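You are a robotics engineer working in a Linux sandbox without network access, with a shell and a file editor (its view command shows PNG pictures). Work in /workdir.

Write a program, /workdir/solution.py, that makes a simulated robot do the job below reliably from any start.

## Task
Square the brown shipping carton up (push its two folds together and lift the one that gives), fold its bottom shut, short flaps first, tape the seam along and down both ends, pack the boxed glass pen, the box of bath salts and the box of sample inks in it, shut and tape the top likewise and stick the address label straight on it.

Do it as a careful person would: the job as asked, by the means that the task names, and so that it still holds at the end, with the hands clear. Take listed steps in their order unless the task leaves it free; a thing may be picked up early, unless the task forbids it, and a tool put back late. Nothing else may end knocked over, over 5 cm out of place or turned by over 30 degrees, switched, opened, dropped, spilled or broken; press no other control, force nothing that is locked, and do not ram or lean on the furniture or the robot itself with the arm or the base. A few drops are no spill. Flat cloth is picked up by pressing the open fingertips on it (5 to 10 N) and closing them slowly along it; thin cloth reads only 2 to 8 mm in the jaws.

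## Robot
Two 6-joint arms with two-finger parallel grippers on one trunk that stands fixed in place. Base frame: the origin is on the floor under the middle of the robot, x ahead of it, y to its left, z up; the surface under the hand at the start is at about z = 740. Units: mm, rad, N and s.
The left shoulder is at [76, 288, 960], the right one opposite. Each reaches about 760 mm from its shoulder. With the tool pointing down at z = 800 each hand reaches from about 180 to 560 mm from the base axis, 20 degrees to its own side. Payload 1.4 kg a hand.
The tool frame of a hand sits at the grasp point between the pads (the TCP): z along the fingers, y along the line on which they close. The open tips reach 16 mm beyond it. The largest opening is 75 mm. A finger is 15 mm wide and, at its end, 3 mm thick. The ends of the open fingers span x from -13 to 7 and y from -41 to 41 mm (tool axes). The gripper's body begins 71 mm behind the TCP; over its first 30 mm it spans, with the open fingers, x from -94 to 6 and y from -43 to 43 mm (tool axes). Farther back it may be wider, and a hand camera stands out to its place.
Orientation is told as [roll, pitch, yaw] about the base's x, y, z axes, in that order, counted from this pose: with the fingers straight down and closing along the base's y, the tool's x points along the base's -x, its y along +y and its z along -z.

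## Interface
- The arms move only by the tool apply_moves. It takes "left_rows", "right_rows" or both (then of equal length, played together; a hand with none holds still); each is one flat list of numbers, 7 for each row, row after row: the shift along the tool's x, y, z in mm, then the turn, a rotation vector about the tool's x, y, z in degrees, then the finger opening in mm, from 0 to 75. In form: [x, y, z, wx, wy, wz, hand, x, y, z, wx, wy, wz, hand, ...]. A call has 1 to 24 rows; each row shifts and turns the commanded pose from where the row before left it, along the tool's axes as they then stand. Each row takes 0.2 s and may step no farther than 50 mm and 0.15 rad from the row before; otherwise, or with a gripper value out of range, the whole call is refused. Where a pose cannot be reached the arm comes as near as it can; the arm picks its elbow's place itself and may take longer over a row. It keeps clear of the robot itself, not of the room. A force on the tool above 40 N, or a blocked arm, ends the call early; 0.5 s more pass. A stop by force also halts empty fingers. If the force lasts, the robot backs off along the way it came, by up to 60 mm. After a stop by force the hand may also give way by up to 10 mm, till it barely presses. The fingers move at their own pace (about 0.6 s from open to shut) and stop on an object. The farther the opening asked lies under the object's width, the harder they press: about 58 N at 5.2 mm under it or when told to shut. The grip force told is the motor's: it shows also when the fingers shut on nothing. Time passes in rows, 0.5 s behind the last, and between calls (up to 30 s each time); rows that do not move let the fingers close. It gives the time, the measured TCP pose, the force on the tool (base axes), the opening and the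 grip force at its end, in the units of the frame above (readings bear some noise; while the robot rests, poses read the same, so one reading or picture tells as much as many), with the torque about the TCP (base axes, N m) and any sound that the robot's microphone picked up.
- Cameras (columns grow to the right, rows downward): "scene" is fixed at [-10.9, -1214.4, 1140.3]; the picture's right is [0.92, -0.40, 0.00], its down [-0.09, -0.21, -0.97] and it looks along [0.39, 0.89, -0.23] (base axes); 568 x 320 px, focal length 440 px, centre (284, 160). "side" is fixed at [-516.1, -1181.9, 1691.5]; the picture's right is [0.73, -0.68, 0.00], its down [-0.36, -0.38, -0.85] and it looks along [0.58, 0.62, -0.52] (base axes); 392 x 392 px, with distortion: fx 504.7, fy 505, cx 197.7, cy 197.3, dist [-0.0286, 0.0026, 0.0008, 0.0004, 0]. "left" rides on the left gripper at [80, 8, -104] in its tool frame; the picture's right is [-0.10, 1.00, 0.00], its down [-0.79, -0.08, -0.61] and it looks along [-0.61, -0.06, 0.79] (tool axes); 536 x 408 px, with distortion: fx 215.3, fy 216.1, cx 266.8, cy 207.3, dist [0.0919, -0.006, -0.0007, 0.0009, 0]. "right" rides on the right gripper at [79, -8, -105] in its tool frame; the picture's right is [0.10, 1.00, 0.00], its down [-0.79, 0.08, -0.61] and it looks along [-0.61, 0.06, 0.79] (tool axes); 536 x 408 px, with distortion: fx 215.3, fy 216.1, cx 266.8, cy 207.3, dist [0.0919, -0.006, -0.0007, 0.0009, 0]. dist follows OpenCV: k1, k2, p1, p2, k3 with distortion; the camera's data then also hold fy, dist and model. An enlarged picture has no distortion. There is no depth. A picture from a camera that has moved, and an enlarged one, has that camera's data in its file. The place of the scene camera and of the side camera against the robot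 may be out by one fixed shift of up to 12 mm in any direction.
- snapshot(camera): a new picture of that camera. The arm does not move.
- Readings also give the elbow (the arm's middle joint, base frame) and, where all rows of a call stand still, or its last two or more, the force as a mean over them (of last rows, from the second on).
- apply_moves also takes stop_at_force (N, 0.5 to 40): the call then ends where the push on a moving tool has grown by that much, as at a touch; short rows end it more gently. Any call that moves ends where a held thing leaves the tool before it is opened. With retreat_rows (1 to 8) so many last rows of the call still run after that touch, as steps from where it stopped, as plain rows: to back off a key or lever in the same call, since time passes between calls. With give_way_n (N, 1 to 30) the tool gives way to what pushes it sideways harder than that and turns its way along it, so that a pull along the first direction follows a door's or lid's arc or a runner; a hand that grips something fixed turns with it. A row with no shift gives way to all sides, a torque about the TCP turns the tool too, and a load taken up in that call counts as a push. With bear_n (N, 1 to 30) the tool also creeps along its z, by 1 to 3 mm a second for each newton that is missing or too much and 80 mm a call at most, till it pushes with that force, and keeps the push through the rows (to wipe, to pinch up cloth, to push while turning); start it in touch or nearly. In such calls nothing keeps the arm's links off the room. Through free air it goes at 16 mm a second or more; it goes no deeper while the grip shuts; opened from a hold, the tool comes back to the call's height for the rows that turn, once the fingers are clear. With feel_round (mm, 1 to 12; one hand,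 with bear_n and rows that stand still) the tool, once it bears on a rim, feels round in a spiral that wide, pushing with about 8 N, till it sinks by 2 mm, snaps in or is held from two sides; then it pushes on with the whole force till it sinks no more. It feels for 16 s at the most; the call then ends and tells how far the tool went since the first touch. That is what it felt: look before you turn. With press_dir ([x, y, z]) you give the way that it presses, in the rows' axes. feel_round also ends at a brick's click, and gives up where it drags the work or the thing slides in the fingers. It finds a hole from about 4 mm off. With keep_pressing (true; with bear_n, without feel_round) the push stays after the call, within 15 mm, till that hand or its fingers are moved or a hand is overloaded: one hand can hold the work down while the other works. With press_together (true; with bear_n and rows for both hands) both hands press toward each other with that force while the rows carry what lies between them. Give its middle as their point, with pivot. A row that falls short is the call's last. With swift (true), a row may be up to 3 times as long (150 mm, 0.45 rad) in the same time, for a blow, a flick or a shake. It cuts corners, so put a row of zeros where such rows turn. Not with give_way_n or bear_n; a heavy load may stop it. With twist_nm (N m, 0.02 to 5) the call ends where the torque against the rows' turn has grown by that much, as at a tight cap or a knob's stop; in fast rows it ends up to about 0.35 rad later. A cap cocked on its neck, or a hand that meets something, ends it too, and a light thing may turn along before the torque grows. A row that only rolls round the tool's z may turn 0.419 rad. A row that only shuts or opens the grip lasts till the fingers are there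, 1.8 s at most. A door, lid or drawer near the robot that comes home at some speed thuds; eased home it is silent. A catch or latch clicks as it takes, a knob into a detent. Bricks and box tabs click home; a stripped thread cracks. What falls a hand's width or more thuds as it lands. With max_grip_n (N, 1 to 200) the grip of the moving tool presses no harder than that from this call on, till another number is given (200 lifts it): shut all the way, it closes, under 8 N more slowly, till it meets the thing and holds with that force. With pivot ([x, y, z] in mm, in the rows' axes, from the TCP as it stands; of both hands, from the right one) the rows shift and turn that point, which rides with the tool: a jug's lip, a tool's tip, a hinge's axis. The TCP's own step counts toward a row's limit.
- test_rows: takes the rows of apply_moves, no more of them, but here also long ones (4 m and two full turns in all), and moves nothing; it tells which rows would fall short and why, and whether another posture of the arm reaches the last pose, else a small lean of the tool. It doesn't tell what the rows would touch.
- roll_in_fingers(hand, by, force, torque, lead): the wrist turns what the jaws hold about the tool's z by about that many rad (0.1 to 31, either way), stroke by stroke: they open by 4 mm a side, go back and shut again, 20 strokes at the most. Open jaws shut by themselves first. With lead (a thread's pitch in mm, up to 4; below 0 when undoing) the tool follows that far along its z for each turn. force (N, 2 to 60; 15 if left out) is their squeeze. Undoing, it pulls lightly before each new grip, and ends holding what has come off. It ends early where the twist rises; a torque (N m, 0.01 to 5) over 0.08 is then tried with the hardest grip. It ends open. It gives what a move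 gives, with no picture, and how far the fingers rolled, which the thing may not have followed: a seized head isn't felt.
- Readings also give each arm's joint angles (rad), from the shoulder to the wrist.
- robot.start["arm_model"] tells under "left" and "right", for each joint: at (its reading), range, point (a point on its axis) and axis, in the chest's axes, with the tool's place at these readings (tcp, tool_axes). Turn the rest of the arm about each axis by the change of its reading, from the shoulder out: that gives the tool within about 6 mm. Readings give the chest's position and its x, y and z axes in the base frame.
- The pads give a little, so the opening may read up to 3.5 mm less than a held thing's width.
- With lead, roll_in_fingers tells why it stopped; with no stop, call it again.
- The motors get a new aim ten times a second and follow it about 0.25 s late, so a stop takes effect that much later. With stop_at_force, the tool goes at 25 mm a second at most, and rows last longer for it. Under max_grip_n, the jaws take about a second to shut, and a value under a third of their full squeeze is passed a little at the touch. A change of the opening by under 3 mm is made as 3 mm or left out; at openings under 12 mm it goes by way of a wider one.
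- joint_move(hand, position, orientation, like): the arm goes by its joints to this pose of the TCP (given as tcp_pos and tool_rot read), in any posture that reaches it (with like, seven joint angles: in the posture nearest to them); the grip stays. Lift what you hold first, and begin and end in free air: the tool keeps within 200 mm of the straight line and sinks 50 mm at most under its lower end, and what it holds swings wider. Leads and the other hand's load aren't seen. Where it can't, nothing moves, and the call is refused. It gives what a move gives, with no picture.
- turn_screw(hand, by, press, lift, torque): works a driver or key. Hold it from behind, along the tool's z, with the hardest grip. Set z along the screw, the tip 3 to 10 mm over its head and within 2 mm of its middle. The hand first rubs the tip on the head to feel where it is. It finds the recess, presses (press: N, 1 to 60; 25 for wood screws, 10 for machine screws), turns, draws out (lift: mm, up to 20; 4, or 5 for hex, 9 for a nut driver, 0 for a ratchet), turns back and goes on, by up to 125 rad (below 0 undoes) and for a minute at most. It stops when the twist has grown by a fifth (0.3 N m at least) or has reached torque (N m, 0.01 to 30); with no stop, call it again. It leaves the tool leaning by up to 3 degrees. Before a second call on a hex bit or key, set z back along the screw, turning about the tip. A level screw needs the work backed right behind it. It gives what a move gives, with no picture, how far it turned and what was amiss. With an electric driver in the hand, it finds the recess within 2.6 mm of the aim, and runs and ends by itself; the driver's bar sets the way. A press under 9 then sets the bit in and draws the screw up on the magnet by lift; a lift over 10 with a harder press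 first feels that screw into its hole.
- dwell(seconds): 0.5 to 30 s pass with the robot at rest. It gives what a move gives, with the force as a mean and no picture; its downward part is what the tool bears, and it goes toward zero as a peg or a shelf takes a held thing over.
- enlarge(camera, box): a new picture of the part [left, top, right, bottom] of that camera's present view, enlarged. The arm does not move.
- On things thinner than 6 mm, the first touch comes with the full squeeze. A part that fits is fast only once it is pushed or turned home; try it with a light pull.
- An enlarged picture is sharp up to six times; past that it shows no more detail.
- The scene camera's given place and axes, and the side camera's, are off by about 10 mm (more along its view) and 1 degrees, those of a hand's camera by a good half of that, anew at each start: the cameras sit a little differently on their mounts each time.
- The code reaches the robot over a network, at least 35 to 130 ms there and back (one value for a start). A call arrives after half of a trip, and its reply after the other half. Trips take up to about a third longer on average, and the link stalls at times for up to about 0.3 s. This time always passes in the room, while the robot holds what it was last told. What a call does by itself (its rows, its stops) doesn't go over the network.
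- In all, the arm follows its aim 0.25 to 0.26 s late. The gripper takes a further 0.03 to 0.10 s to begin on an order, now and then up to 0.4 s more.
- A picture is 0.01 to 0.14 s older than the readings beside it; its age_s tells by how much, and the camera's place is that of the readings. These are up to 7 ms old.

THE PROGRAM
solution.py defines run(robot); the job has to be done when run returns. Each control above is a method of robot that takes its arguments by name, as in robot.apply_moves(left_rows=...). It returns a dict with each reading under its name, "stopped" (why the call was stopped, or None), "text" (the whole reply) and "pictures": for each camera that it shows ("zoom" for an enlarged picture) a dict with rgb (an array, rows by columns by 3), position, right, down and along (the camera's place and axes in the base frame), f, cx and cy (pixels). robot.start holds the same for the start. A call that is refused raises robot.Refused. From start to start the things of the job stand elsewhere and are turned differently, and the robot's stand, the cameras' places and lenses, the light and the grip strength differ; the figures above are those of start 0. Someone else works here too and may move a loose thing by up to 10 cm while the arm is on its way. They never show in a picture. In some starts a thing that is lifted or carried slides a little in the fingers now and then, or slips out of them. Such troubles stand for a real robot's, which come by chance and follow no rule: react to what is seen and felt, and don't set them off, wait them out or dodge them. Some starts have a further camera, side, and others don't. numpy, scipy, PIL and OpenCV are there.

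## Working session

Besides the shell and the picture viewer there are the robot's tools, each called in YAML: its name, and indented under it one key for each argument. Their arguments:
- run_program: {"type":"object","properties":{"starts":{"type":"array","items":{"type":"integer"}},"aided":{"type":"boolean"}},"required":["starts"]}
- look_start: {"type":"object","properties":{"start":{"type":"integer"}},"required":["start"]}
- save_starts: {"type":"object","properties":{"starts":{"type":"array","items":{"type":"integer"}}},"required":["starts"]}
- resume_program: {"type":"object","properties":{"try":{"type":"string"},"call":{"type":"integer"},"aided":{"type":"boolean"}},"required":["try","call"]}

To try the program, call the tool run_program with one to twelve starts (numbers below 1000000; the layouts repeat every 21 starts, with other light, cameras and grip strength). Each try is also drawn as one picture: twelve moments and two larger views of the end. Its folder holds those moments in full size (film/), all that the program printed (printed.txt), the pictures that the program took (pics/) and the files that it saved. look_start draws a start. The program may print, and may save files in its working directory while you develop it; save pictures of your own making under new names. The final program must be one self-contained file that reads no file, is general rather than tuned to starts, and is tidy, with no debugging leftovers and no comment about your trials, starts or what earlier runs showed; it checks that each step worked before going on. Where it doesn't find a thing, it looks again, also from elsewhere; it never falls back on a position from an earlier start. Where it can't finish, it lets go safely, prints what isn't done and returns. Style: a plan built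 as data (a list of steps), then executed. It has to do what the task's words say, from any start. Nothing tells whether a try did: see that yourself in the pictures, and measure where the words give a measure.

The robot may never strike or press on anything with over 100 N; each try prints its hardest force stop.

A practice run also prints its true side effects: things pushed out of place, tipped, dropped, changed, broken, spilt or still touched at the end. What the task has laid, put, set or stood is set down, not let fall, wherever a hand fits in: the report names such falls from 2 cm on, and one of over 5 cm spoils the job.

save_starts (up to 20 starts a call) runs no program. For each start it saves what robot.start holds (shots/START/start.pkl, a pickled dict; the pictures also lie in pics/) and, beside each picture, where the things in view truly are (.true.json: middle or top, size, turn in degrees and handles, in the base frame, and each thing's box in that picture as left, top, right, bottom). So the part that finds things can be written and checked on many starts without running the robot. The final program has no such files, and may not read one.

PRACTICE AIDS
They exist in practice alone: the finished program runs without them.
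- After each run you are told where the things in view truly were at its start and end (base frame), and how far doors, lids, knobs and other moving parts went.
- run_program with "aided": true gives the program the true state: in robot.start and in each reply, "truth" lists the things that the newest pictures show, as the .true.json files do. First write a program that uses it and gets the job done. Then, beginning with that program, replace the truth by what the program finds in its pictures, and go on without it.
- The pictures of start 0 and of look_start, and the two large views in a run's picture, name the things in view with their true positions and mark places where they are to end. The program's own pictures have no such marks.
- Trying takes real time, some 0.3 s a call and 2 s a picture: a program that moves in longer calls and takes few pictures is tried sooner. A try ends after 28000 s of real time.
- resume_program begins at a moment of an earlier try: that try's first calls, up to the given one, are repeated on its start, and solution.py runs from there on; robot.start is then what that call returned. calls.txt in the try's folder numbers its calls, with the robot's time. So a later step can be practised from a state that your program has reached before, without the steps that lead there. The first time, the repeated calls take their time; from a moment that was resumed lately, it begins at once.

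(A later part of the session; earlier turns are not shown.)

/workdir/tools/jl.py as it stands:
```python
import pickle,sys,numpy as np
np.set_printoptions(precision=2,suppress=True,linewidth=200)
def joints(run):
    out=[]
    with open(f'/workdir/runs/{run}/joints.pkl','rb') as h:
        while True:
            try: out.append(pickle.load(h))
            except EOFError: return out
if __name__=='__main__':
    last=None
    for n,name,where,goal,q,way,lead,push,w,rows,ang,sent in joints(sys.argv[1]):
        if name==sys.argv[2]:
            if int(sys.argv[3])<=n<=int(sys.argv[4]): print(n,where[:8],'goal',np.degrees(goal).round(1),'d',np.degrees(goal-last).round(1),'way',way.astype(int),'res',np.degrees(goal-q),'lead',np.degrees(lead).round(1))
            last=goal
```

```bash
cd /workdir && python3 tools/jl.py 082_start1 left 978 981 | cut -c1-200; python3 tools/jl.py 082_start2 left 1012 1022 | cut -c1-200; cat src/handling.py
```

```text
978 travel>< goal [53.2 54.  56.4 21.5 90.8  0.9] d [ 15.3  24.4 -57.4  32.1  52.  103.2] way [ 1  1 -1  1  1  1] res [-0.32 -0.54  1.   -0.62 -0.33 -0.17] lead [0. 0. 0. 0. 0. 0.]
979 settle>< goal [53.2 54.  56.4 21.5 90.8  0.9] d [0. 0. 0. 0. 0. 0.] way [-1 -1  1 -1 -1 -1] res [-0.02 -0.5   0.27  0.25  0.59 -0.02] lead [-0.3 -0.5  0.9 -0.6 -0.3 -0.2]
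980 settle>< goal [53.2 54.  56.4 21.5 90.8  0.9] d [0. 0. 0. 0. 0. 0.] way [-1 -1  1  1  1 -1] res [ 0.09  0.   -1.01  0.3  -0.32  0.08] lead [-0.3 -0.9  1.1 -0.3  0.2 -0.2]
981 straight goal [53.1 67.  31.6 41.3 90.6  1. ] d [ -0.   13.  -24.8  19.8  -0.2   0.1] way [-1 -1  1 -1 -1 -1] res [ 0.11 -0.58  1.79 -0.53  0.19 -0.04] lead [-0.3 -0.   0.  -0.  -0.3 -0.2]
1013 fingers> goal [ 61.3  35.5 113.1 -24.1 106.5 -88.4] d [0. 0. 0. 0. 0. 0.] way [ 1  1  1 -1 -1 -1] res [ 0.07  0.12 -0.49  1.57  0.59 -0.18] lead [-0.3  0.  -0.   0.  -0.4 -0. ]
1014 straight goal [ 63.   27.1 120.9 -23.1 107.9 -87.4] d [ 1.7 -8.4  7.8  0.9  1.4  1. ] way [ 1 -1  1  1  1  1] res [-0.17 -0.2  -1.3   1.81  0.38 -0.04] lead [-0.1  0.  -0.   0.  -0.1 -0. ]
1018 fingers> goal [ 63.   27.1 120.9 -23.1 107.9 -87.4] d [0. 0. 0. 0. 0. 0.] way [ 1 -1  1  1  1  1] res [-0.28 -0.21 -1.3   1.51  0.27 -0.05] lead [-0.1  0.  -0.   0.  -0.1 -0. ]
1019 travel>< goal [51.1 55.2 55.3 21.9 83.7 -5.1] d [-11.9  28.1 -65.5  45.  -24.1  82.3] way [-1  1 -1  1 -1  1] res [-0.23  1.38 -2.79  1.71 -0.23  0.02] lead [0. 0. 0. 0. 0. 0.]
1020 settle>< goal [51.1 55.2 55.3 21.9 83.7 -5.1] d [0. 0. 0. 0. 0. 0.] way [-1  1 -1  1 -1  1] res [-0.05  0.4  -0.68  0.35  0.29  0.02] lead [-0.2  1.2 -2.5  1.5 -0.2  0. ]
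1021 settle>< goal [51.1 55.2 55.3 21.9 83.7 -5.1] d [0. 0. 0. 0. 0. 0.] way [-1  1 -1  1  1  1] res [ 0.18 -0.11  0.23 -0.34 -0.05 -0.15] lead [-0.2  1.6 -3.1  1.9  0.1  0. ]
1022 settle>< goal [51.1 55.2 55.3 21.9 83.7 -5.1] d [0. 0. 0. 0. 0. 0.] way [ 1 -1  1 -1  1 -1] res [ 0.    0.03 -0.    0.48 -0.45  0.12] lead [-0.   1.5 -2.9  1.6  0.1 -0.1]
# ----------------------------------------------------------------------------------------------------------------------
# Handling the carton with the fingertips
# ----------------------------------------------------------------------------------------------------------------------


def downward_turns(count, rolls):
    """Orientations of a tool, spread evenly from straight down to a little above level."""
    k = np.arange(count) + 0.5
    heights, bearings = -1 + 1.15 * k / count, k * np.pi * (3 - np.sqrt(5))
    ways = np.column_stack([np.sqrt(1 - heights ** 2) * np.cos(bearings), np.sqrt(1 - heights ** 2) * np.sin(bearings), heights])
    return np.array([axes(way, Z) @ rot(Z, roll) for way in ways for roll in np.arange(rolls) * 360 / rolls])


COARSE_TURNS, FINE_TURNS = downward_turns(90, 16), downward_turns(220, 16)
RISE = 20                                                         # how far over their middles the upright carton's walls are clamped
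STEEPEST = 13                                                     # fingertips that point down farther slide on an upright wall
LEVEL_TURNS = np.array([axes(rot(Z, swing) @ rot(X, -pitch) @ Y, Z) @ rot(Z, roll)
                        for pitch in (8, STEEPEST) for swing in range(-44, 17, 4) for roll in range(0, 360, 20)])
TABLE_TOP = Box(pose(), [0, -2000, 0], [2000, 2000, TABLE])


def touching(point, normal, turns):
    """For each orientation, the tool's pose with which the fingertips touch a surface at this point."""
    depth = (-(normal @ turns) @ TIP_CORNERS.T).max(axis=-1)
    return poses_of(point + depth[..., None] * normal - turns @ TIP, turns)


def fingertip_layers(points, normals, lean, weight=1.0, turns=FINE_TURNS, steady=True):
    """The poses with which closed fingertips may touch each of these points, leaning by so much at most, and their costs.

    A steady hand keeps its orientation."""
    leans = np.degrees(np.arccos(-normals @ turns[:, :, 2].T))
    allowed = leans < lean
    useful = allowed.all(axis=0) if steady else allowed.any(axis=0)
    return dict(layers=[touching(point, normal, turns[useful]) for point, normal in zip(points, normals)],
                costs=np.where(allowed, weight * (leans / 60) ** 2, np.inf)[:, useful], links=steady or None)


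def paired_turns(rolls, leans):
    """Orientations with which both open fingertips touch a face that looks along y, and which may follow which."""
    turns = np.array([rot(Y, roll) @ axes(-Y, X) @ rot(Y, lean) for roll in rolls for lean in leans])
    roll, lean = np.divmod(np.arange(len(turns)), len(leans))
    return turns, (roll[:, None] == roll) & (np.abs(lean[:, None] - lean) <= 2), np.tile(leans, len(rolls))


Carry = namedtuple("Carry", "ways grips pushes end")
Bend = namedtuple("Bend", "ways bed phases")
Press = namedtuple("Press", "ways stages tracks pushes braces", defaults=[{}])
Fold = namedtuple("Fold", "press wall_of angles")
Creasing = namedtuple("Creasing", "last place radii moments")
Touch = namedtuple("Touch", "tip tilt force opening", defaults=[0 * Z, 0])
Hold = namedtuple("Hold", "corner left right")
Phase = namedtuple("Phase", "holds settle wait", defaults=[False, 0])

DRAGS = [(lean, [x, y, 9], [190, -y, 12.5]) for lean in (30, 40) for x, y in ((-40, 0), (-80, 0), (-80, -40), (-80, 40))]
SET = 0.6                                                         # the share of a bend that a crease keeps
CREASINGS = {SHORT_WALLS: Creasing(148, 0, ([0, 90, 148], [62, 56, 38]), ([17, 60, 90, 150], [350, 370, 260, 170])),
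             LONG_WALLS: Creasing(90, -20, ([0, 90], [60, 54]), ([14, 25, 55, 70, 90], [350, 430, 430, 340, 260]))}


def row_at(rows, place):
    """What lies at a place between rows."""
    k = min(int(place), len(rows) - 2)
    return (k + 1 - place) * np.array(rows[k]) + (place - k) * np.array(rows[k + 1])


def stroke(creasing, start):
    """Rows of a flap's angle, the fingertips' distance from its crease and their force, for folding it on from an angle."""
    angles = np.linspace(start, creasing.last, 2 + int((creasing.last - start) / 18))
    radii, moments = np.interp(angles, *creasing.radii), np.interp(angles, *creasing.moments)
    return np.column_stack([angles, radii, moments * np.minimum((angles - start) / (15 + 0.4 * start), 1) / radii])


def at_folds(corner, share=1.0, left_off=(0, 0, 0), right_off=(0, 0, 0)):
    """The left fingertips on the table at the left fold, and the right ones pushing the right fold toward them."""
    sine, cosine, beyond = np.sin(np.radians(corner)), np.cos(np.radians(corner)), max(corner - 90, 0)
    fold = np.array([LENGTH / 2 + WIDTH * cosine + BOARD * sine + 5 - beyond / 15, 0, WIDTH * sine - 3.2 + beyond / 10])
    force = share * np.interp(corner, [5, 8, 12, 20, 30, 45, 60, 90], [24, 22, 19, 14, 10, 7, 5, 4])
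    push, down = force * unit(fold + LENGTH / 2 * X), (2 + 0.15 * force) * (not np.any(left_off))
    return Hold(corner, Touch(np.add([-117, 0, 1], left_off), np.interp(corner, [60, 100], [45, 57]), push * [1, 1, 0] - down * Z),
                Touch(fold + right_off, np.interp(corner, [0, 30, 80, 110], [0, -10, -10, 8]), -push))


def astride(corner, along=0.0, down=0.0, right_off=(0, 0, 0), left_off=(0, 0, 0), opening=32):
    """The right fingers astride the raised fold, one on the upper wall and one on the right wall; the left ones at the left fold."""
    tilt, slope = np.interp(corner, [104, 136], [-30, -10]), np.radians(max(corner, 60))
    half = rot(Y, -tilt) @ X * opening / 2
    fold = LENGTH / 2 * X + rot(Y, -corner) @ X * WIDTH + BOARD * np.array([1 / np.tan(slope / 2), 0, 2])
    on_wall = fold + 2 * half[2] * np.array([1 / np.tan(slope), 0, 1])
    return Hold(corner, at_folds(max(corner, 100), 0.7, left_off).left,
                Touch(on_wall - half + right_off, tilt, np.array([-along, 0, -down]), opening))


ASIDE = (-115, 0, 170)


def raising(corner):
    """The phases that push the two folds together until the walls lean past upright, and let them spring back."""
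    def beyond(*angles):
        return [at_folds(max(angle, corner)) for angle in angles]
    return [Phase([at_folds(corner, 0, (-18, 0, 40), (15, 0, 48)), at_folds(corner, 0, (-7, 0, 0.5), (10, 0, 0))], settle=True),
            Phase([at_folds(corner, 0)] + beyond(2, 5, 8, 13)),
            Phase(beyond(19, 24, 30, 42, 54)),
            Phase(beyond(66, 78, 90, 100, 108, 116), wait=12),
            Phase([at_folds(104, 0), at_folds(90, 0), at_folds(76, 0), at_folds(62, 0, (-12, 0, 3), (12, 0, 0)),
                   at_folds(62, 0, (-24, 0, 45), (17, 0, 50))])]


def overbending(corner, wait=15):
    """The phases that take the walls from their resting angle to their stop, from where they spring back square."""
    return [Phase([astride(corner, right_off=(12, 0, 34)), astride(corner, right_off=(11, 0, 6))], settle=True),
            Phase([astride(corner, 0, 1, (9, 0, 0)), astride(corner, 1, 1.5), astride((corner + 90) / 2, 3, 2.5), astride(90, 3.5, 3),
                   astride(102, 3.5, 4), astride(114, 1, 7.5)]),
            Phase([astride(114, 0.5, 7.5, left_off=off) for off in ((-26, 0, 10), (-62, 0, 60), ASIDE)]),
            Phase([astride(angle, 0, 7, left_off=ASIDE) for angle in (121, 128, 136)], wait=wait),
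            Phase([astride(angle, 0, down, (4, 0, 0), ASIDE) for angle, down in ((125, 4), (114, 3), (102, 2), (90, 1))]
                  + [astride(90, 0, 0, off, ASIDE) for off in ((10, 0, 6), (14, 0, 36))])]


class Handling:
    """What the two hands do with the carton."""

    def __init__(self, rig):
        self.rig, self.carton, self.guesses, self.bent = rig, None, [], []

    def place_carton(self, carton):
        self.carton = carton
        self.rig.obstacles["carton"] = carton.boxes()

    def expect(self, carton, *alternatives, bent=()):
        """Notes what the carton should be like after the next action, what else it may be like, and which flaps are bent."""
        self.guesses, self.bent = [carton, self.carton, *alternatives], bent

    def has_room(self, stages, margin=3.0):
        """Whether the carton keeps clear of all other things in these stages."""
        points = np.vstack([box.skeleton() for stage in stages for box in stage.boxes()])
        points = np.vstack([points] + [points * [1, 1, 0] + Z * (TABLE + height) for height in (15, 74)])
        return all(box.distance(points).min() > margin - self.rig.squeeze for box in self.rig.besides("carton"))

    def go_to(self, ways, grips=None):
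        """Takes the hands through free air to where their ways begin."""
        self.rig.fingers(grips or dict.fromkeys(ways, 0))
        self.rig.gather({arm: way.qs[0] for arm, way in ways.items()})
        self.rig.settle(*ways, within=1.2)
        self.note("arrived")

    def plan_touches(self, tracks, stages, leans, away=((20, 0), (20, 0)), **limits):
        """Ways for the closed fingertips along rows of points and normals, leaning by so much at most.

        They begin and end away from the surface: off it and above it by the first of these pairs, and by the others in turn."""
        rows = [0, *range(len(stages)), *[-1] * (len(away) - 1)]
        offs, heights = np.array([away[0], *[(0, 0)] * len(stages), *away[1:]]).T
        wishes, touched = {}, [[TABLE_TOP, *stages[row].boxes()] for row in rows]
        for arm, track in tracks.items():
            points, normals = np.array(track)[rows].swapaxes(0, 1)
            points = points + offs[:, None] * normals + np.outer(heights, Z)
            lean = np.broadcast_to(leans[arm], len(stages))[rows, None]
            wishes[arm] = dict(**fingertip_layers(points, normals, lean, **limits), grip=0, ignore=("carton", "table"), room=4, touched=touched)
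        return self.rig.plan_both(wishes)

    def plan_slide(self, carton, goal):
        """How two fingertips drag the flat carton to another site, or None."""
        stages = [carton] + [carton.copy(frame) for frame in line([carton.frame, goal.frame], 40, 8)]
        for lean, *spots in DRAGS if self.has_room(stages[2:] + stages[-1:]) else ():
            tracks = {arm: np.array([apply(bed_of(stage), spot) for stage in stages]) for arm, spot in zip(self.rig.arms, spots)}
            ways = self.plan_touches({arm: [(point, Z) for point in track] for arm, track in tracks.items()}, stages, dict.fromkeys(tracks, lean))
            if ways:
                return Carry(ways, None, {arm: unit(track[-1] - track[0] + 1e-6) for arm, track in tracks.items()}, stages[-1])
        return None

    def slide(self, plan):
        rig, ways = self.rig, plan.ways
        self.expect(plan.end)
        self.go_to(ways)
        rig.straight({arm: way.poses[[1, 1]] for arm, way in ways.items()}, {arm: [0 * Z, -5 * Z] for arm in ways}, rows=3)
        rig.straight({arm: way.poses[2:-1] for arm, way in ways.items()}, {arm: 1.7 * plan.pushes[arm] - 5 * Z for arm in ways}, step=10)
        self.place_carton(plan.end)
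        rig.straight({arm: way.poses[-2:] for arm, way in ways.items()}, rows=3)

    def plan_bending(self, carton, phases):
        """How both hands' closed fingertips go through the holds of these phases on the lying carton, or None."""
        def hand(touch, pitch):
            turned = bed[:3, :3] @ rot(X, pitch) @ axes(rot(Y, -touch.tilt) @ -Z, -Y)
            return pose(apply(bed, touch.tip) - turned @ TIP, turned)
        bed, holds, pitches = bed_of(carton), [hold for phase in phases for hold in phase.holds], np.arange(-24, 49, 12)
        stages = [lying_carton(bed, hold.corner) for hold in holds]
        ways = self.has_room(stages[::2]) and self.rig.plan_both({
            arm: dict(layers=[[hand(getattr(hold, arm.name), pitch) for pitch in pitches] for hold in holds], costs=(pitches / 40) ** 2,
                      links=np.abs(pitches[:, None] - pitches) <= 12, grip=getattr(holds[0], arm.name).opening, ignore=("carton", "table"), room=2,
                      touched=[[TABLE_TOP, *stage.boxes()] for stage in stages])
            for arm in self.rig.arms})
        return Bend(ways, bed, phases) if ways else None

    def bend(self, plan):
        """Takes the fingertips through the phases, and checks that the carton keeps up with them."""
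        rig, (ways, bed, phases), done = self.rig, plan, 0
        self.expect(*(lying_carton(bed, corner) for corner in (phases[-1].holds[-1].corner + 3, 78, 48, 32, 16)))
        self.go_to(ways, {arm: getattr(phases[0].holds[0], arm.name).opening for arm in ways})
        for phase in phases:
            part, done = slice(done, done + len(phase.holds)), done + len(phase.holds)
            thrusts = {arm: [bed[:3, :3] @ getattr(hold, arm.name).force for hold in phase.holds] for arm in ways}
            rig.straight({arm: way.poses[part] for arm, way in ways.items()}, thrusts, rows=4)
            self.place_carton(lying_carton(bed, phase.holds[-1].corner))
            self.note("bent", phase.holds[-1].corner)
            if phase.settle:
                rig.settle(rig.right, within=0.6)
            if max(gap(arm.tool, arm.target)[0] for arm in ways) > 28:
                raise Trouble("the fingertips have slipped off the carton")
            if phase.wait:
                rig.call("dwell", seconds=phase.wait)

    def plan_tumble(self, carton, goal):
        """How the hands lift the carton between its short walls, turn it about its long axis and set it down, or None.

        The left hand's open fingertips turn it; it pivots on the closed fingertips of the right."""
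        rig = self.rig
        frames = [carton.copy(frame).rested().frame for frame in line([carton.frame, goal.frame], 70, 15)]
        frames = [carton.frame] * 2 + [shifted(frame, 20 * Z) for frame in [carton.frame] + frames] + frames[-1:] * 2
        stages = [carton.copy(frame) for frame in frames]
        spot = np.array([0, BOARD / 2, RISE * (TOP in (carton.up, goal.up))])
        faces = {arm: np.array([stage.wall(carton.short_wall(arm.side)) for stage in stages]) @ pose(spot) for arm in rig.arms}
        for face in faces.values():
            face[[0, -1]] = face[[0, -1]] @ pose(22 * Y)
        turns, links, leans = paired_turns(np.arange(0, 360, 15), np.arange(-21, 29, 7))
        drives = faces[rig.left][:, None] @ touching(0 * Y, Y, turns)
        on_wall = spot[2] + 41 * np.abs(turns[:, 2, 1]) < HEIGHT / 2 - 10
        costs = np.where(on_wall & (-drives[..., 2, 2] <= np.sin(np.radians(STEEPEST))), (leans / 25) ** 2, np.inf)
        pivots = fingertip_layers(faces[rig.right][:, :3, 3], faces[rig.right][:, :3, 1], 36, 3, LEVEL_TURNS)
        scene = dict(ignore=("carton",), touched=[stage.boxes() for stage in stages])
        ways = self.has_room(stages[2:-1]) and rig.plan_both({rig.left: dict(layers=drives, costs=costs, links=links, grip=75, **scene),
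                                                              rig.right: dict(**pivots, grip=0, **scene)})
        pushes = {arm: -face[:, :3, 1] for arm, face in faces.items()}
        return Carry(ways, {rig.left: 75, rig.right: 0}, pushes, stages[-1]) if ways else None

    def tumble(self, plan, force=9.0):
        rig, (ways, grips, pushes, end) = self.rig, plan
        self.expect(end, self.carton.at(end.site))
        self.go_to(ways, grips)
        rig.straight({arm: shifted(way.poses[1], 2 * pushes[arm][1]) for arm, way in ways.items()}, rows=5)
        rig.straight({arm: way.poses[1] for arm, way in ways.items()}, {arm: force * pushes[arm][1] for arm in ways}, rows=4)
        self.note("clamped")
        rig.straight({arm: way.poses[2:-1] for arm, way in ways.items()}, {arm: force * pushes[arm][2:-1] for arm in ways}, step=12, degrees=3)
        self.note("carried")
        self.place_carton(end)
        rig.straight({arm: way.poses[-2:] for arm, way in ways.items()}, rows=4)

    def bear(self, plan, places, extras, share=1.0):
        """Takes the fingertips to places on their ways, counted in stages, with a share of their pushes and of some extra ones."""
        goals, forces = {}, {}
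        for arm, place in places.items():
            k, poses = min(int(place), len(plan.stages) - 2), plan.ways[arm].poses
            goals[arm] = blend(poses[k + 1], poses[k + 2], place - k)
            forces[arm] = share * (row_at(plan.pushes[arm], place) - extras[arm] * row_at(plan.tracks[arm], place)[1])
        self.rig.straight(goals, forces, rows=2)

    def work_along(self, plan, parts, within, hold=0):
        """Takes the fingertips through the stages in so many steps each, pushing on the card as hard as it takes to keep within so
        many mm of their ways. Gives the place that they have got to and their extra pushes."""
        self.go_to(plan.ways)
        extras, last = dict.fromkeys(plan.ways, 0.0), len(plan.stages) - 1
        for place in [*np.linspace(0, last, int(last * parts) + 1), *[last] * hold]:
            bracing = [arm for arm, since in plan.braces.items() if place > since]
            extras.update(dict.fromkeys(bracing, 0.0))
            inward = {arm: -unit(row_at(plan.tracks[arm], place)[1]) for arm in extras if arm not in bracing}
            for _ in range(4):
                self.bear(plan, dict.fromkeys(extras, place), extras)
                lags = {arm: arm.lag() @ way for arm, way in inward.items()}
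                extras.update({arm: np.clip(extras[arm] + 0.6 * lag * arm.stiffness(inward[arm]), -5, 9) for arm, lag in lags.items()})
                worst = max(map(abs, lags.values()))
                self.note("borne", place, *(arm.thrust for arm in self.rig.arms))
                if worst < within * (0.5 if place == last else 1):
                    break
            if worst > 12:
                return place - 0.01, extras
            if place == last and hold:
                self.rig.call("dwell", seconds=2)
        return last, extras

    def pull_up(self, arms):
        """Takes hands that have lost their way on the carton straight up from where they are."""
        self.rig.straight({arm: arm.tool for arm in arms}, rows=2)
        for arm, _ in product(arms, range(3)):
            with suppress(Trouble):
                self.rig.straight({arm: shifted(arm.target, 25 * Z - 6 * unit((arm.target[:3, 3] - arm.chain.points[0]) * [1, 1, 0]))})

    def plan_push(self, carton, goal):
        """How two fingertips push the standing carton toward another site, or None.

        They slide on its walls. So they either shove it crosswise by a long wall, or move it lengthwise and turn it by its short walls;
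        where these are out of reach, they turn it by its long walls."""
        turning, arms = goal.site[2] - carton.site[2], self.rig.arms
        midway = seam_of(carton.at((carton.site + goal.site) / 2))
        lengthwise, crosswise, _ = (goal.site - carton.site) * [1, 1, 0] @ midway[:3, :3]
        normal, lever = -np.sign(crosswise) * Y, np.clip(140 * turning / (abs(lengthwise) + 1), -45, 45)
        shove = (abs(crosswise) / 6, crosswise * midway[:3, 1] + np.clip(turning, -abs(crosswise) / 2, abs(crosswise) / 2) * Z,
                 {arm: ((WIDTH / 2 + BOARD) * normal - 70 * arm.side * X, normal) for arm in arms})
        twirl = (max(abs(lengthwise) / 6, abs(turning) / 3), lengthwise * midway[:3, 0] + turning * Z,
                 {arm: (-arm.side * ((LENGTH / 2 + BOARD) * X + lever * Y), -arm.side * X) for arm in arms})
        leftward = np.sign(seam_of(carton)[1, 1]) * Y
        swing = (min(abs(turning) / 15, 1), np.clip(turning, -30, 30) * Z,
                 {arm: (arm.side * ((WIDTH / 2 + BOARD) * leftward + 60 * np.sign(turning) * np.cross(Z, leftward)), arm.side * leftward) for arm in arms})
        for need, move, touches in sorted([shove, twirl, swing], key=lambda choice: -choice[0]):
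            stages = [carton] + [carton.copy(frame) for frame in line([carton.frame, carton.at(carton.site + move).frame], 30, 12)]
            tracks = {arm: [(apply(seam, point - 42 * Z), seam[:3, :3] @ normal) for seam in map(seam_of, stages)] for arm, (point, normal) in touches.items()}
            ways = need >= 1 and self.has_room(stages[1:]) and self.plan_touches(
                tracks, stages, dict.fromkeys(arms, 70), [(20, 0), (16, 0), (30, 130)], weight=2, turns=COARSE_TURNS, steady=False)
            if ways:
                return Press(ways, stages, tracks, dict.fromkeys(arms, np.zeros((len(stages), 3))))
        return None

    def push(self, plan):
        self.expect(plan.stages[-1])
        place, _ = self.work_along(plan, 2, 4)
        self.note("pushed")
        self.rig.obstacles["carton"] = self.carton.boxes() + plan.stages[-1].boxes()
        if place < len(plan.stages) - 1:
            self.pull_up(plan.ways)
        else:
            self.rig.straight({arm: way.poses[-2:] for arm, way in plan.ways.items()})

    def plan_folding(self, carton, walls):
        """How the closed fingertips fold the upper flaps of the short or the long walls, or None.

        The short flaps are folded together. Of the long ones, the first is folded while the other hand holds the carton low on the
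        second flap, and the second while the first is held down."""
        end, arms, creasing = carton.up, self.rig.arms, CREASINGS[walls]
        wall_of = {arm: carton.short_wall(arm.side) if walls == SHORT_WALLS else carton.long_wall(arm.side) for arm in arms}
        starts = {arm: min(carton.flaps[wall, end], 80) for arm, wall in wall_of.items()}
        strokes = {arm: stroke(creasing, min(starts.values()) if walls == SHORT_WALLS else starts[arm]) for arm in arms}
        angles, tracks, pushes, braces, leans = {}, {}, {}, {}, dict.fromkeys(arms, 80)
        if walls == LONG_WALLS:
            second, leader = sorted(arms, key=lambda arm: starts[arm] - 8 * arm.side)
            holding = [[starts[second] + 1.4 * push, 34, push] for push in strokes[leader][:, 2] * np.cos(np.radians(strokes[leader][:, 0]))]
            holding[-1], count = [starts[second] - 12, 40, 0], len(strokes[second]) + 1
            braces[leader], leans[leader] = len(holding) - 1, [80] * len(holding) + [36] * count
            strokes = {leader: np.vstack([strokes[leader], [[90, 54, 14]] * count]),
                       second: np.vstack([holding, [starts[second] - 8, 60, 0], strokes[second]])}
        for arm in arms:
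            faces = np.array([carton.flap(wall_of[arm], end, angle) for angle in strokes[arm][:, 0]])
            tracks[arm] = [(apply(face, [creasing.place * arm.side, BOARD / 2, radius]), face[:3, 1]) for face, radius in zip(faces, strokes[arm][:, 1])]
            angles[arm], pushes[arm] = strokes[arm][:, 0], -faces[:, :3, 1] * strokes[arm][:, 2:]
        for arm, since in braces.items():
            pushes[arm][since:] -= pushes[self.rig.other(arm)][since:] * [1, 1, 0]
        stages = [carton.folded([wall_of[arms[0]]], end, ours).folded([wall_of[arms[1]]], end, theirs) for ours, theirs in zip(*angles.values())]
        ways = self.plan_touches(tracks, stages, leans, [(14, 0), (0, 0)], weight=4, turns=COARSE_TURNS, steady=False)
        return ways and Fold(Press(ways, stages, tracks, pushes, braces), wall_of, angles)

    def fold(self, plan, hold=3):
        """Folds flaps step by step, holds them for their creases to set, and lets them spring back. Tells whether they went all the way."""
        (press, wall_of, angles), carton = plan, self.carton
        flaps = [(wall, carton.up) for wall in wall_of.values()]
        self.expect(carton, bent=flaps)
        place, extras = self.work_along(press, 2.3, 6, hold)
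        self.note("folded", place)
        places, backs = np.linspace(0, place, 200), {}
        for arm, wall in wall_of.items():
            passed = np.interp(places, range(len(press.stages)), angles[arm])
            resting = max(SET * passed[-1], carton.flaps[wall, carton.up])
            backs[arm] = [max(places[passed <= angle], default=0) for angle in np.linspace(passed[-1], resting - 6, 5)[1:]]
            carton = carton.folded([wall], carton.up, resting)
        self.expect(carton, bent=flaps)
        if place < len(press.stages) - 1:
            self.pull_up(press.ways)
            return False
        for k, share in enumerate((0.6, 0.3, 0.1, 0)):
            self.bear(press, {arm: back[k] for arm, back in backs.items()}, extras, share)
        self.place_carton(carton)
        self.rig.straight({arm: shifted(arm.target, 22 * unit(0.7 * Z + row_at(press.tracks[arm], back[-1])[1])) for arm, back in backs.items()})
        return True
```

```bash
cd /workdir && sed -n 360,434p runs/082_start2/log.txt | cut -c1-215 | awk '!/borne/ || NR%2==0'
```

```text
787 1427s STEP 18 fold the long flaps of the top
795 1448s   . arrived l[-0.1  0.6 -1. ] r[-1.2  0.1 -1.2] | [443.6, -184.5, -1.0] up1.00 c87.4 [90,90,90,90] [0,86,0,92]
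797 1450s   . borne 0.5 [0.0, -0.0, 0.0] [0.1, -0.7, 0.0] l[-1.9  1.4 -4. ] r[ 1.2 -2.7  2.8] | [443.5, -184.4, -0.9] up1.00 c87.4 [90,90,90,90] [0,86,0,92]
799 1452s   . borne 1.5 [0.3, -1.2, 0.0] [0.0, -0.0, 0.0] l[-2.8  2.3 -5.4] r[ 1.  -2.4  3.2] | [451.9, -179.5, 9.0] up1.00 c87.4 [90,90,90,90] [0,86,0,92]
801 1454s   . borne 2.5 [1.0, -1.9, 0.0] [-0.3, 0.6, 0.0] l[-1.6  0.7 -1.8] r[ 1.8 -0.6  1.6] | [451.2, -175.9, 22.1] up1.00 c87.4 [90,90,90,90] [0,86,0,92]
802 1455s   . pushed l[-0.8  0.4 -1. ] r[0.9 0.3 1.2] | [448.7, -174.8, 28.2] up1.00 c87.4 [90,90,90,90] [0,86,0,92]
807 1463s   seen [449.9, -174.5, 27.2] up1.00 c87.4 [90,90,90,90] [1,85,1,88] cpu1
807 1463s   true [448.6, -174.8, 28.2] up1.00 c87.4 [90,90,90,90] [0,86,0,92] 
813 1478s   . arrived l[-0.5 -0.1  1. ] r[-1.3  1.3 -5.1] | [448.6, -174.8, 28.2] up1.00 c87.4 [90,90,90,90] [0,86,0,92]
814 1479s   . borne 0.0 [-0.0, -0.0, -0.0] [0.0, 0.0, -0.0] l[ -0.9   3.5 -10.2] r[-2.8 -0.9 -4.9] | [448.1, -174.9, 28.4] up1.00 c87.4 [90,90,90,90] [1,86,1,92]
816 1481s   . borne 0.9 [-4.8, -2.5, -1.0] [6.2, 3.2, -2.3] l[-0.8  3.6 -9.6] r[-8.5 -4.6 -9.5] | [448.7, -174.5, 28.7] up1.00 c87.8 [90,90,90,90] [4,86,11,92]
818 1483s   . borne 1.3 [-5.3, -2.7, -1.0] [9.6, 4.9, -5.0] l[-0.4  4.1 -9.6] r[-6.7 -3.5 -7.9] | [449.4, -174.1, 29.0] up1.00 c88.0 [90,90,90,90] [5,87,21,92]
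820 1486s   . borne 2.2 [-4.9, -2.5, -0.9] [11.1, 5.7, -10.6] l[ -0.2   4.4 -10.7] r[-10.4  -3.2 -11.1] | [449.6, -173.9, 29.2] up1.00 c88.1 [90,90,90,90] [5,88,40,92]
822 1488s   . borne 3.1 [-3.5, -1.8, -0.5] [6.6, 3.4, -11.1] l[ -0.8   3.7 -10.7] r[-10.3  -4.7 -13.8] | [449.6, -173.8, 29.2] up1.00 c88.1 [90,90,90,90] [5,89,64,92]
824 1490s   . borne 4.0 [-1.6, -0.8, -0.1] [2.1, 1.1, -7.4] l[ 0.9  1.6 -8.9] r[-13.4  -5.7  -6. ] | [449.6, -173.8, 29.2] up1.00 c88.1 [90,90,90,90] [3,89,73,92]
826 1492s   . borne 4.9 [-0.0, -0.0, -0.0] [0.2, 0.1, -6.3] l[-2.   0.4 -3. ] r[-11.6  -6.2  -0.2] | [449.6, -173.8, 29.2] up1.00 c88.1 [90,90,90,90] [2,90,84,92]
828 1494s   . borne 5.8 [0.2, 0.1, -0.0] [0.0, 0.0, -12.0] l[-1.1  2.4 -8.8] r[-12.2  -6.   -3.8] | [449.6, -173.8, 29.2] up1.00 c88.1 [90,90,90,90] [2,90,90,92]
830 1496s   . borne 6.7 [0.1, 0.0, -0.0] [0.0, 0.0, -14.0] l[-1.   2.6 -6.7] r[-12.2  -6.   -3.8] | [449.6, -173.8, 29.2] up1.00 c88.1 [90,90,90,90] [2,90,90,92]
832 1498s   . borne 7.6 [-3.3, -1.7, -1.3] [3.1, 1.6, -14.0] l[ 1.2  4.5 -6.8] r[-10.8  -6.4  -3.4] | [449.6, -173.8, 29.2] up1.00 c88.1 [90,90,90,90] [8,90,90,92]
834 1500s   . borne 8.4 [-5.9, -3.0, -3.4] [5.4, 2.8, -14.0] l[ 4.4  5.6 -5.7] r[-10.4  -5.9  -3.5] | [449.6, -173.8, 29.2] up1.00 c88.1 [90,90,90,90] [19,90,90,92]
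836 1502s   . borne 9.3 [-5.4, -2.8, -5.6] [4.9, 2.5, -14.0] l[-11.3  -1.9  -7.1] r[-10.2  -5.9  -3.4] | [449.6, -173.8, 29.2] up1.00 c88.1 [90,90,90,90] [53,90,90,92]
838 1504s   . borne 9.3 [-3.8, -2.0, -4.0] [4.9, 2.5, -14.0] l[-14.6  -3.3  -7.7] r[-10.2  -5.9  -3.4] | [449.6, -173.8, 29.2] up1.00 c88.1 [90,90,90,90] [56,90,90,92]
839 1505s   . folded 9.3 l[-12.8  -3.3  -5.4] r[-10.2  -5.9  -3.4] | [449.6, -173.8, 29.2] up1.00 c88.1 [90,90,90,90] [54,90,90,92]
850 1519s   seen [452.3, -172.8, 28.5] up1.00 c88.1 [90,90,90,90] [28,85,54,88] cpu1
850 1519s   true [449.6, -173.8, 29.2] up1.00 c88.1 [90,90,90,90] [28,89,53,92] 
850 1519s PRINT fold the long flaps of the top: there is no room to work in @ fold_long_flaps>fold_short_flaps>arrange>roomiest>first
857 1562s   . arrived l[-1.1  0.3 -0.4] r[ 0.2 -1.  -0.4] | [449.6, -173.9, 29.2] up1.00 c88.1 [90,90,90,90] [28,89,53,92]
859 1564s   . borne 0.4 [-0.1, -0.1, -0.1] [0.7, 0.4, -1.6] l[-0.3  2.  -4.6] r[-3.7 -0.9 -1.8] | [448.6, -174.4, 29.8] up1.00 c88.1 [90,90,90,90] [28,89,60,92]
861 1566s   . borne 1.4 [-0.2, -0.1, -0.1] [1.1, 0.6, -3.6] l[-1.   1.4 -5.4] r[-3.3 -0.9 -2.2] | [448.5, -174.4, 29.8] up1.00 c88.1 [90,90,90,90] [28,89,72,92]
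863 1568s   . borne 2.2 [0.5, 0.2, 0.2] [0.6, 0.3, -4.5] l[2.3 0.7 2.5] r[-3.1 -0.8 -0.5] | [448.6, -174.3, 29.8] up1.00 c88.1 [90,90,90,90] [28,89,81,92]
865 1570s   . borne 3.2 [0.4, 0.2, 0.1] [0.0, 0.0, -6.2] l[ 2.6  2.2 -1.9] r[-2.  -0.7 -1.8] | [448.5, -174.4, 29.8] up1.00 c88.1 [90,90,90,90] [28,90,90,92]
867 1572s   . borne 4.0 [0.1, 0.1, 0.1] [0.0, 0.0, -14.0] l[ 0.2  1.  -6.5] r[-2.4 -1.5 -3.8] | [448.5, -174.4, 29.8] up1.00 c88.1 [90,90,90,90] [28,90,90,92]
869 1574s   . borne 5.0 [0.3, 0.2, 0.2] [0.0, 0.0, -14.0] l[ 0.2  2.2 -3.8] r[-2.5 -1.5 -3.6] | [448.5, -174.4, 29.8] up1.00 c88.1 [90,90,90,90] [28,90,90,92]
871 1576s   . borne 5.9 [-2.1, -1.2, -2.3] [2.4, 1.3, -14.0] l[-1.2  3.  -5. ] r[-1.3 -1.2 -3.6] | [448.6, -174.4, 29.8] up1.00 c88.1 [90,90,90,90] [40,90,90,92]
873 1579s   . borne 6.8 [-2.7, -1.5, -4.6] [3.2, 1.7, -14.0] l[ 0.2  2.8 -3. ] r[-1.  -1.1 -3.3] | [448.6, -174.3, 29.8] up1.00 c88.1 [90,90,90,90] [52,90,90,92]
875 1581s   . borne 7.6 [-1.7, -0.9, -4.7] [2.0, 1.1, -14.0] l[3.4 5.1 1.7] r[-1.3 -1.2 -3.6] | [448.6, -174.3, 29.8] up1.00 c88.1 [90,90,90,90] [62,90,90,92]
877 1583s   . borne 8.6 [-0.5, -0.3, -4.5] [0.6, 0.3, -14.0] l[5.9 3.4 5.9] r[-1.8 -1.3 -4.3] | [448.5, -174.3, 29.8] up1.00 c88.1 [90,90,90,90] [72,90,90,92]
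879 1585s   . borne 9.0 [-0.0, -0.0, -4.9] [0.0, 0.0, -14.0] l[4.9 3.2 3.5] r[-2.3 -1.4 -4. ] | [448.6, -174.3, 29.8] up1.00 c88.1 [90,90,90,90] [82,90,90,92]
882 1590s   . borne 9.0 [-0.0, -0.0, -5.3] [0.0, 0.0, -14.0] l[4.6 3.5 2. ] r[-2.3 -1.4 -4. ] | [448.6, -174.3, 29.8] up1.00 c88.1 [90,90,90,90] [84,90,90,92]
886 1597s   . borne 9.0 [-0.0, -0.0, -5.4] [0.0, 0.0, -14.0] l[ 5.1  3.2 -0.7] r[-2.2 -1.8 -4.1] | [448.6, -174.3, 29.8] up1.00 c88.1 [90,90,90,90] [87,90,90,92]
887 1599s   . folded 9.0 l[ 5.1  3.2 -0.7] r[-2.2 -1.8 -4.1] | [448.6, -174.3, 29.8] up1.00 c88.1 [90,90,90,90] [88,90,90,92]
896 1612s   seen [451.6, -174.0, 28.9] up1.00 c88.0 [90,90,90,90] [50,85,55,88] cpu1
896 1612s   true [448.5, -174.3, 29.9] up1.00 c88.1 [90,90,90,90] [52,89,53,92] 
896 1612s   end True cpu42
896 1612s CHECKPOINT s19
```

```bash
cd /workdir && cat src/label.py && wc -l src/*.py
```

```text
# ----------------------------------------------------------------------------------------------------------------------
# The label
# ----------------------------------------------------------------------------------------------------------------------

LABEL_LENGTH, PINCHED, GAPE = 114.0, 14.0, 28.0
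LABEL_SPOT = pose([-8, -18, 0])                                   # in the frame of the seam
Pinch = namedtuple("Pinch", "swing side")
PINCHES = [Pinch(swing, side) for swing in (-15, 0, -28, 15, -40, 28) for side in (-1, 1)]
Sticking = namedtuple("Sticking", "take lay pin dab")


def pinching(label, pinch, pitch, raised=0.0):
    """The tool's pose with the label's near end between the fingertips, raised about its far end by so many degrees."""
    tip = LABEL_LENGTH / 2 * X - (LABEL_LENGTH - PINCHED) * rot(Y, raised)[:, 0]
    return label @ pose(tip, rot(Y, pitch) @ rot(Z, pinch.swing) @ axes(X, pinch.side * Y)) @ pose(-TIP)


class Labelling:
    """The left hand takes the label and lays it on the carton, the right one pins it, and the left one dabs it down."""

    def __init__(self, rig, hands):
        self.rig, self.hands = rig, hands

    def plan_taking(self, label, pinch):
        ways = [[shifted(at, -35 * unit(at[:3, 2] * [1, 1, 0])), at, pinching(label, pinch, pitch, 25), shifted(at, 70 * Z - 20 * label[:3, 0])]
                for pitch in (0, 10, 20, 30) for at in [shifted(pinching(label, pinch, pitch), -pitch / 10 * Z)]]
        return self.rig.choose(self.rig.left, ways, np.array([0, 1, 3, 12]), grip=GAPE, room=7, ignore=("label", "arm"))

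    def plan_dabbing(self, carton, spot):
        turns, links, leans = paired_turns([0, 180], np.arange(-56, 57, 8))
        faces = np.array([spot @ pose([x, 0, above], axes(-Y, X)) for x, above in ((50, 20), (50, 0), (-50, 0), (-50, 12))])
        return self.rig.plan(self.rig.left, faces[:, None] @ touching(0 * Y, Y, turns), ((np.abs(leans) - 30) / 25) ** 2,
                             links, grip=56, ignore=("carton", "arm"), touched=[carton.boxes()] * 4)

    def plan(self, carton, label):
        """The ways of both hands for sticking this label on the carton, or None."""
        rig, walls, spot, best = self.rig, carton.boxes(), seam_of(carton) @ LABEL_SPOT, None
        points = apply(spot, [[44, 0, 25], [44, 0, 0], [5, 0, 0], [5, 0, 25]])
        dab = self.plan_dabbing(carton, spot)
        for pinch in PINCHES if dab else ():
            take = self.plan_taking(label, pinch)
            ways = [[shifted(pinching(spot, pinch, pitch, 50), 25 * Z)] + [pinching(spot, pinch, pitch, raised) for raised in (45, 30, 17, 6)]
                    + [pinching(spot, pinch, pitch, 6) @ pose(-40 * Z)] for pitch in (28, 34, 40)]
            lay = take and rig.choose(rig.left, ways, np.array([0, 1, 4]), grip=8, ignore=("carton", "arm"), touched=[walls] * 6, room=2)
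            with rig.left.supposing(grip=8):
                pin = lay and rig.plan(rig.right, **fingertip_layers(points, np.tile(Z, (4, 1)), 55), grip=0, thrust=-5 * Z,
                                       ignore=("carton",), touched=[walls] * 4, others=lay.qs[[4] * 4])
            cost = pin and take.cost + lay.cost + pin.cost + abs(pinch.swing) / 8
            if pin and (best is None or cost < best[0]):
                best = cost, Sticking(take, lay, pin, dab)

    def take(self, way):
        rig, left = self.rig, self.rig.left
        self.hands.go_to({left: way}, {left: GAPE})
        rig.straight({left: way.poses[1]}, step=8)
        if not rig.settle(left, within=1.2):
            rig.straight({left: way.poses[0]})
            raise Trouble("something keeps the fingers from the label")
        rig.fingers({left: 0})
        rig.straight({left: way.poses[2:]}, step=8)
        self.note("label taken")

    def press(self, arm, at, force):
        """Comes down on a place from just above it, and presses."""
        self.rig.straight({arm: [shifted(at, 10 * Z), at, at]}, {arm: np.outer([0, 0, -force], Z)}, rows=2)

    def lift(self, arm):
        self.rig.straight({arm: [arm.target, shifted(arm.target, 10 * Z)]}, rows=2)

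    def lay(self, lay, pin):
        rig, (left, right) = self.rig, self.rig.arms
        with left.supposing(held=np.array([[0, 0, z, 42] for z in (45, 80)])):
            self.hands.go_to({left: lay})
        rig.straight({left: lay.poses[1]}, step=8)
        rig.settle(left, within=1.2)
        rig.straight({left: lay.poses[2:5]}, step=6)
        self.note("laid")
        self.hands.go_to({right: pin})
        self.press(right, pin.poses[1], 5)
        self.lift(right)
        self.press(right, pin.poses[2], 5)
        self.note("pinned")
        rig.fingers({left: 8})
        rig.straight({left: lay.poses[5]}, step=4)
        self.lift(right)
        rig.straight({right: pin.poses[3]})
        rig.park(right)

    def dab(self, way):
        """Presses the label on with the left fingertips, place by place."""
        left = self.rig.left
        for opening in (16, 56):
            self.hands.go_to({left: way}, {left: opening})
            for share in np.linspace(0, 1, 6):
                self.press(left, blend(way.poses[1], way.poses[2], share), 7)
                self.lift(left)
            self.note("dabbed")
   242 src/arm.py
   151 src/calib.py
   113 src/cam.py
   170 src/carrying.py
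    98 src/carton.py
   147 src/fit.py
   369 src/handling.py
   451 src/job.py
   243 src/kin.py
    98 src/label.py
    61 src/packing.py
   394 src/rig.py
   246 src/sight.py
   123 src/taping.py
    94 src/things.py
  3000 total
```

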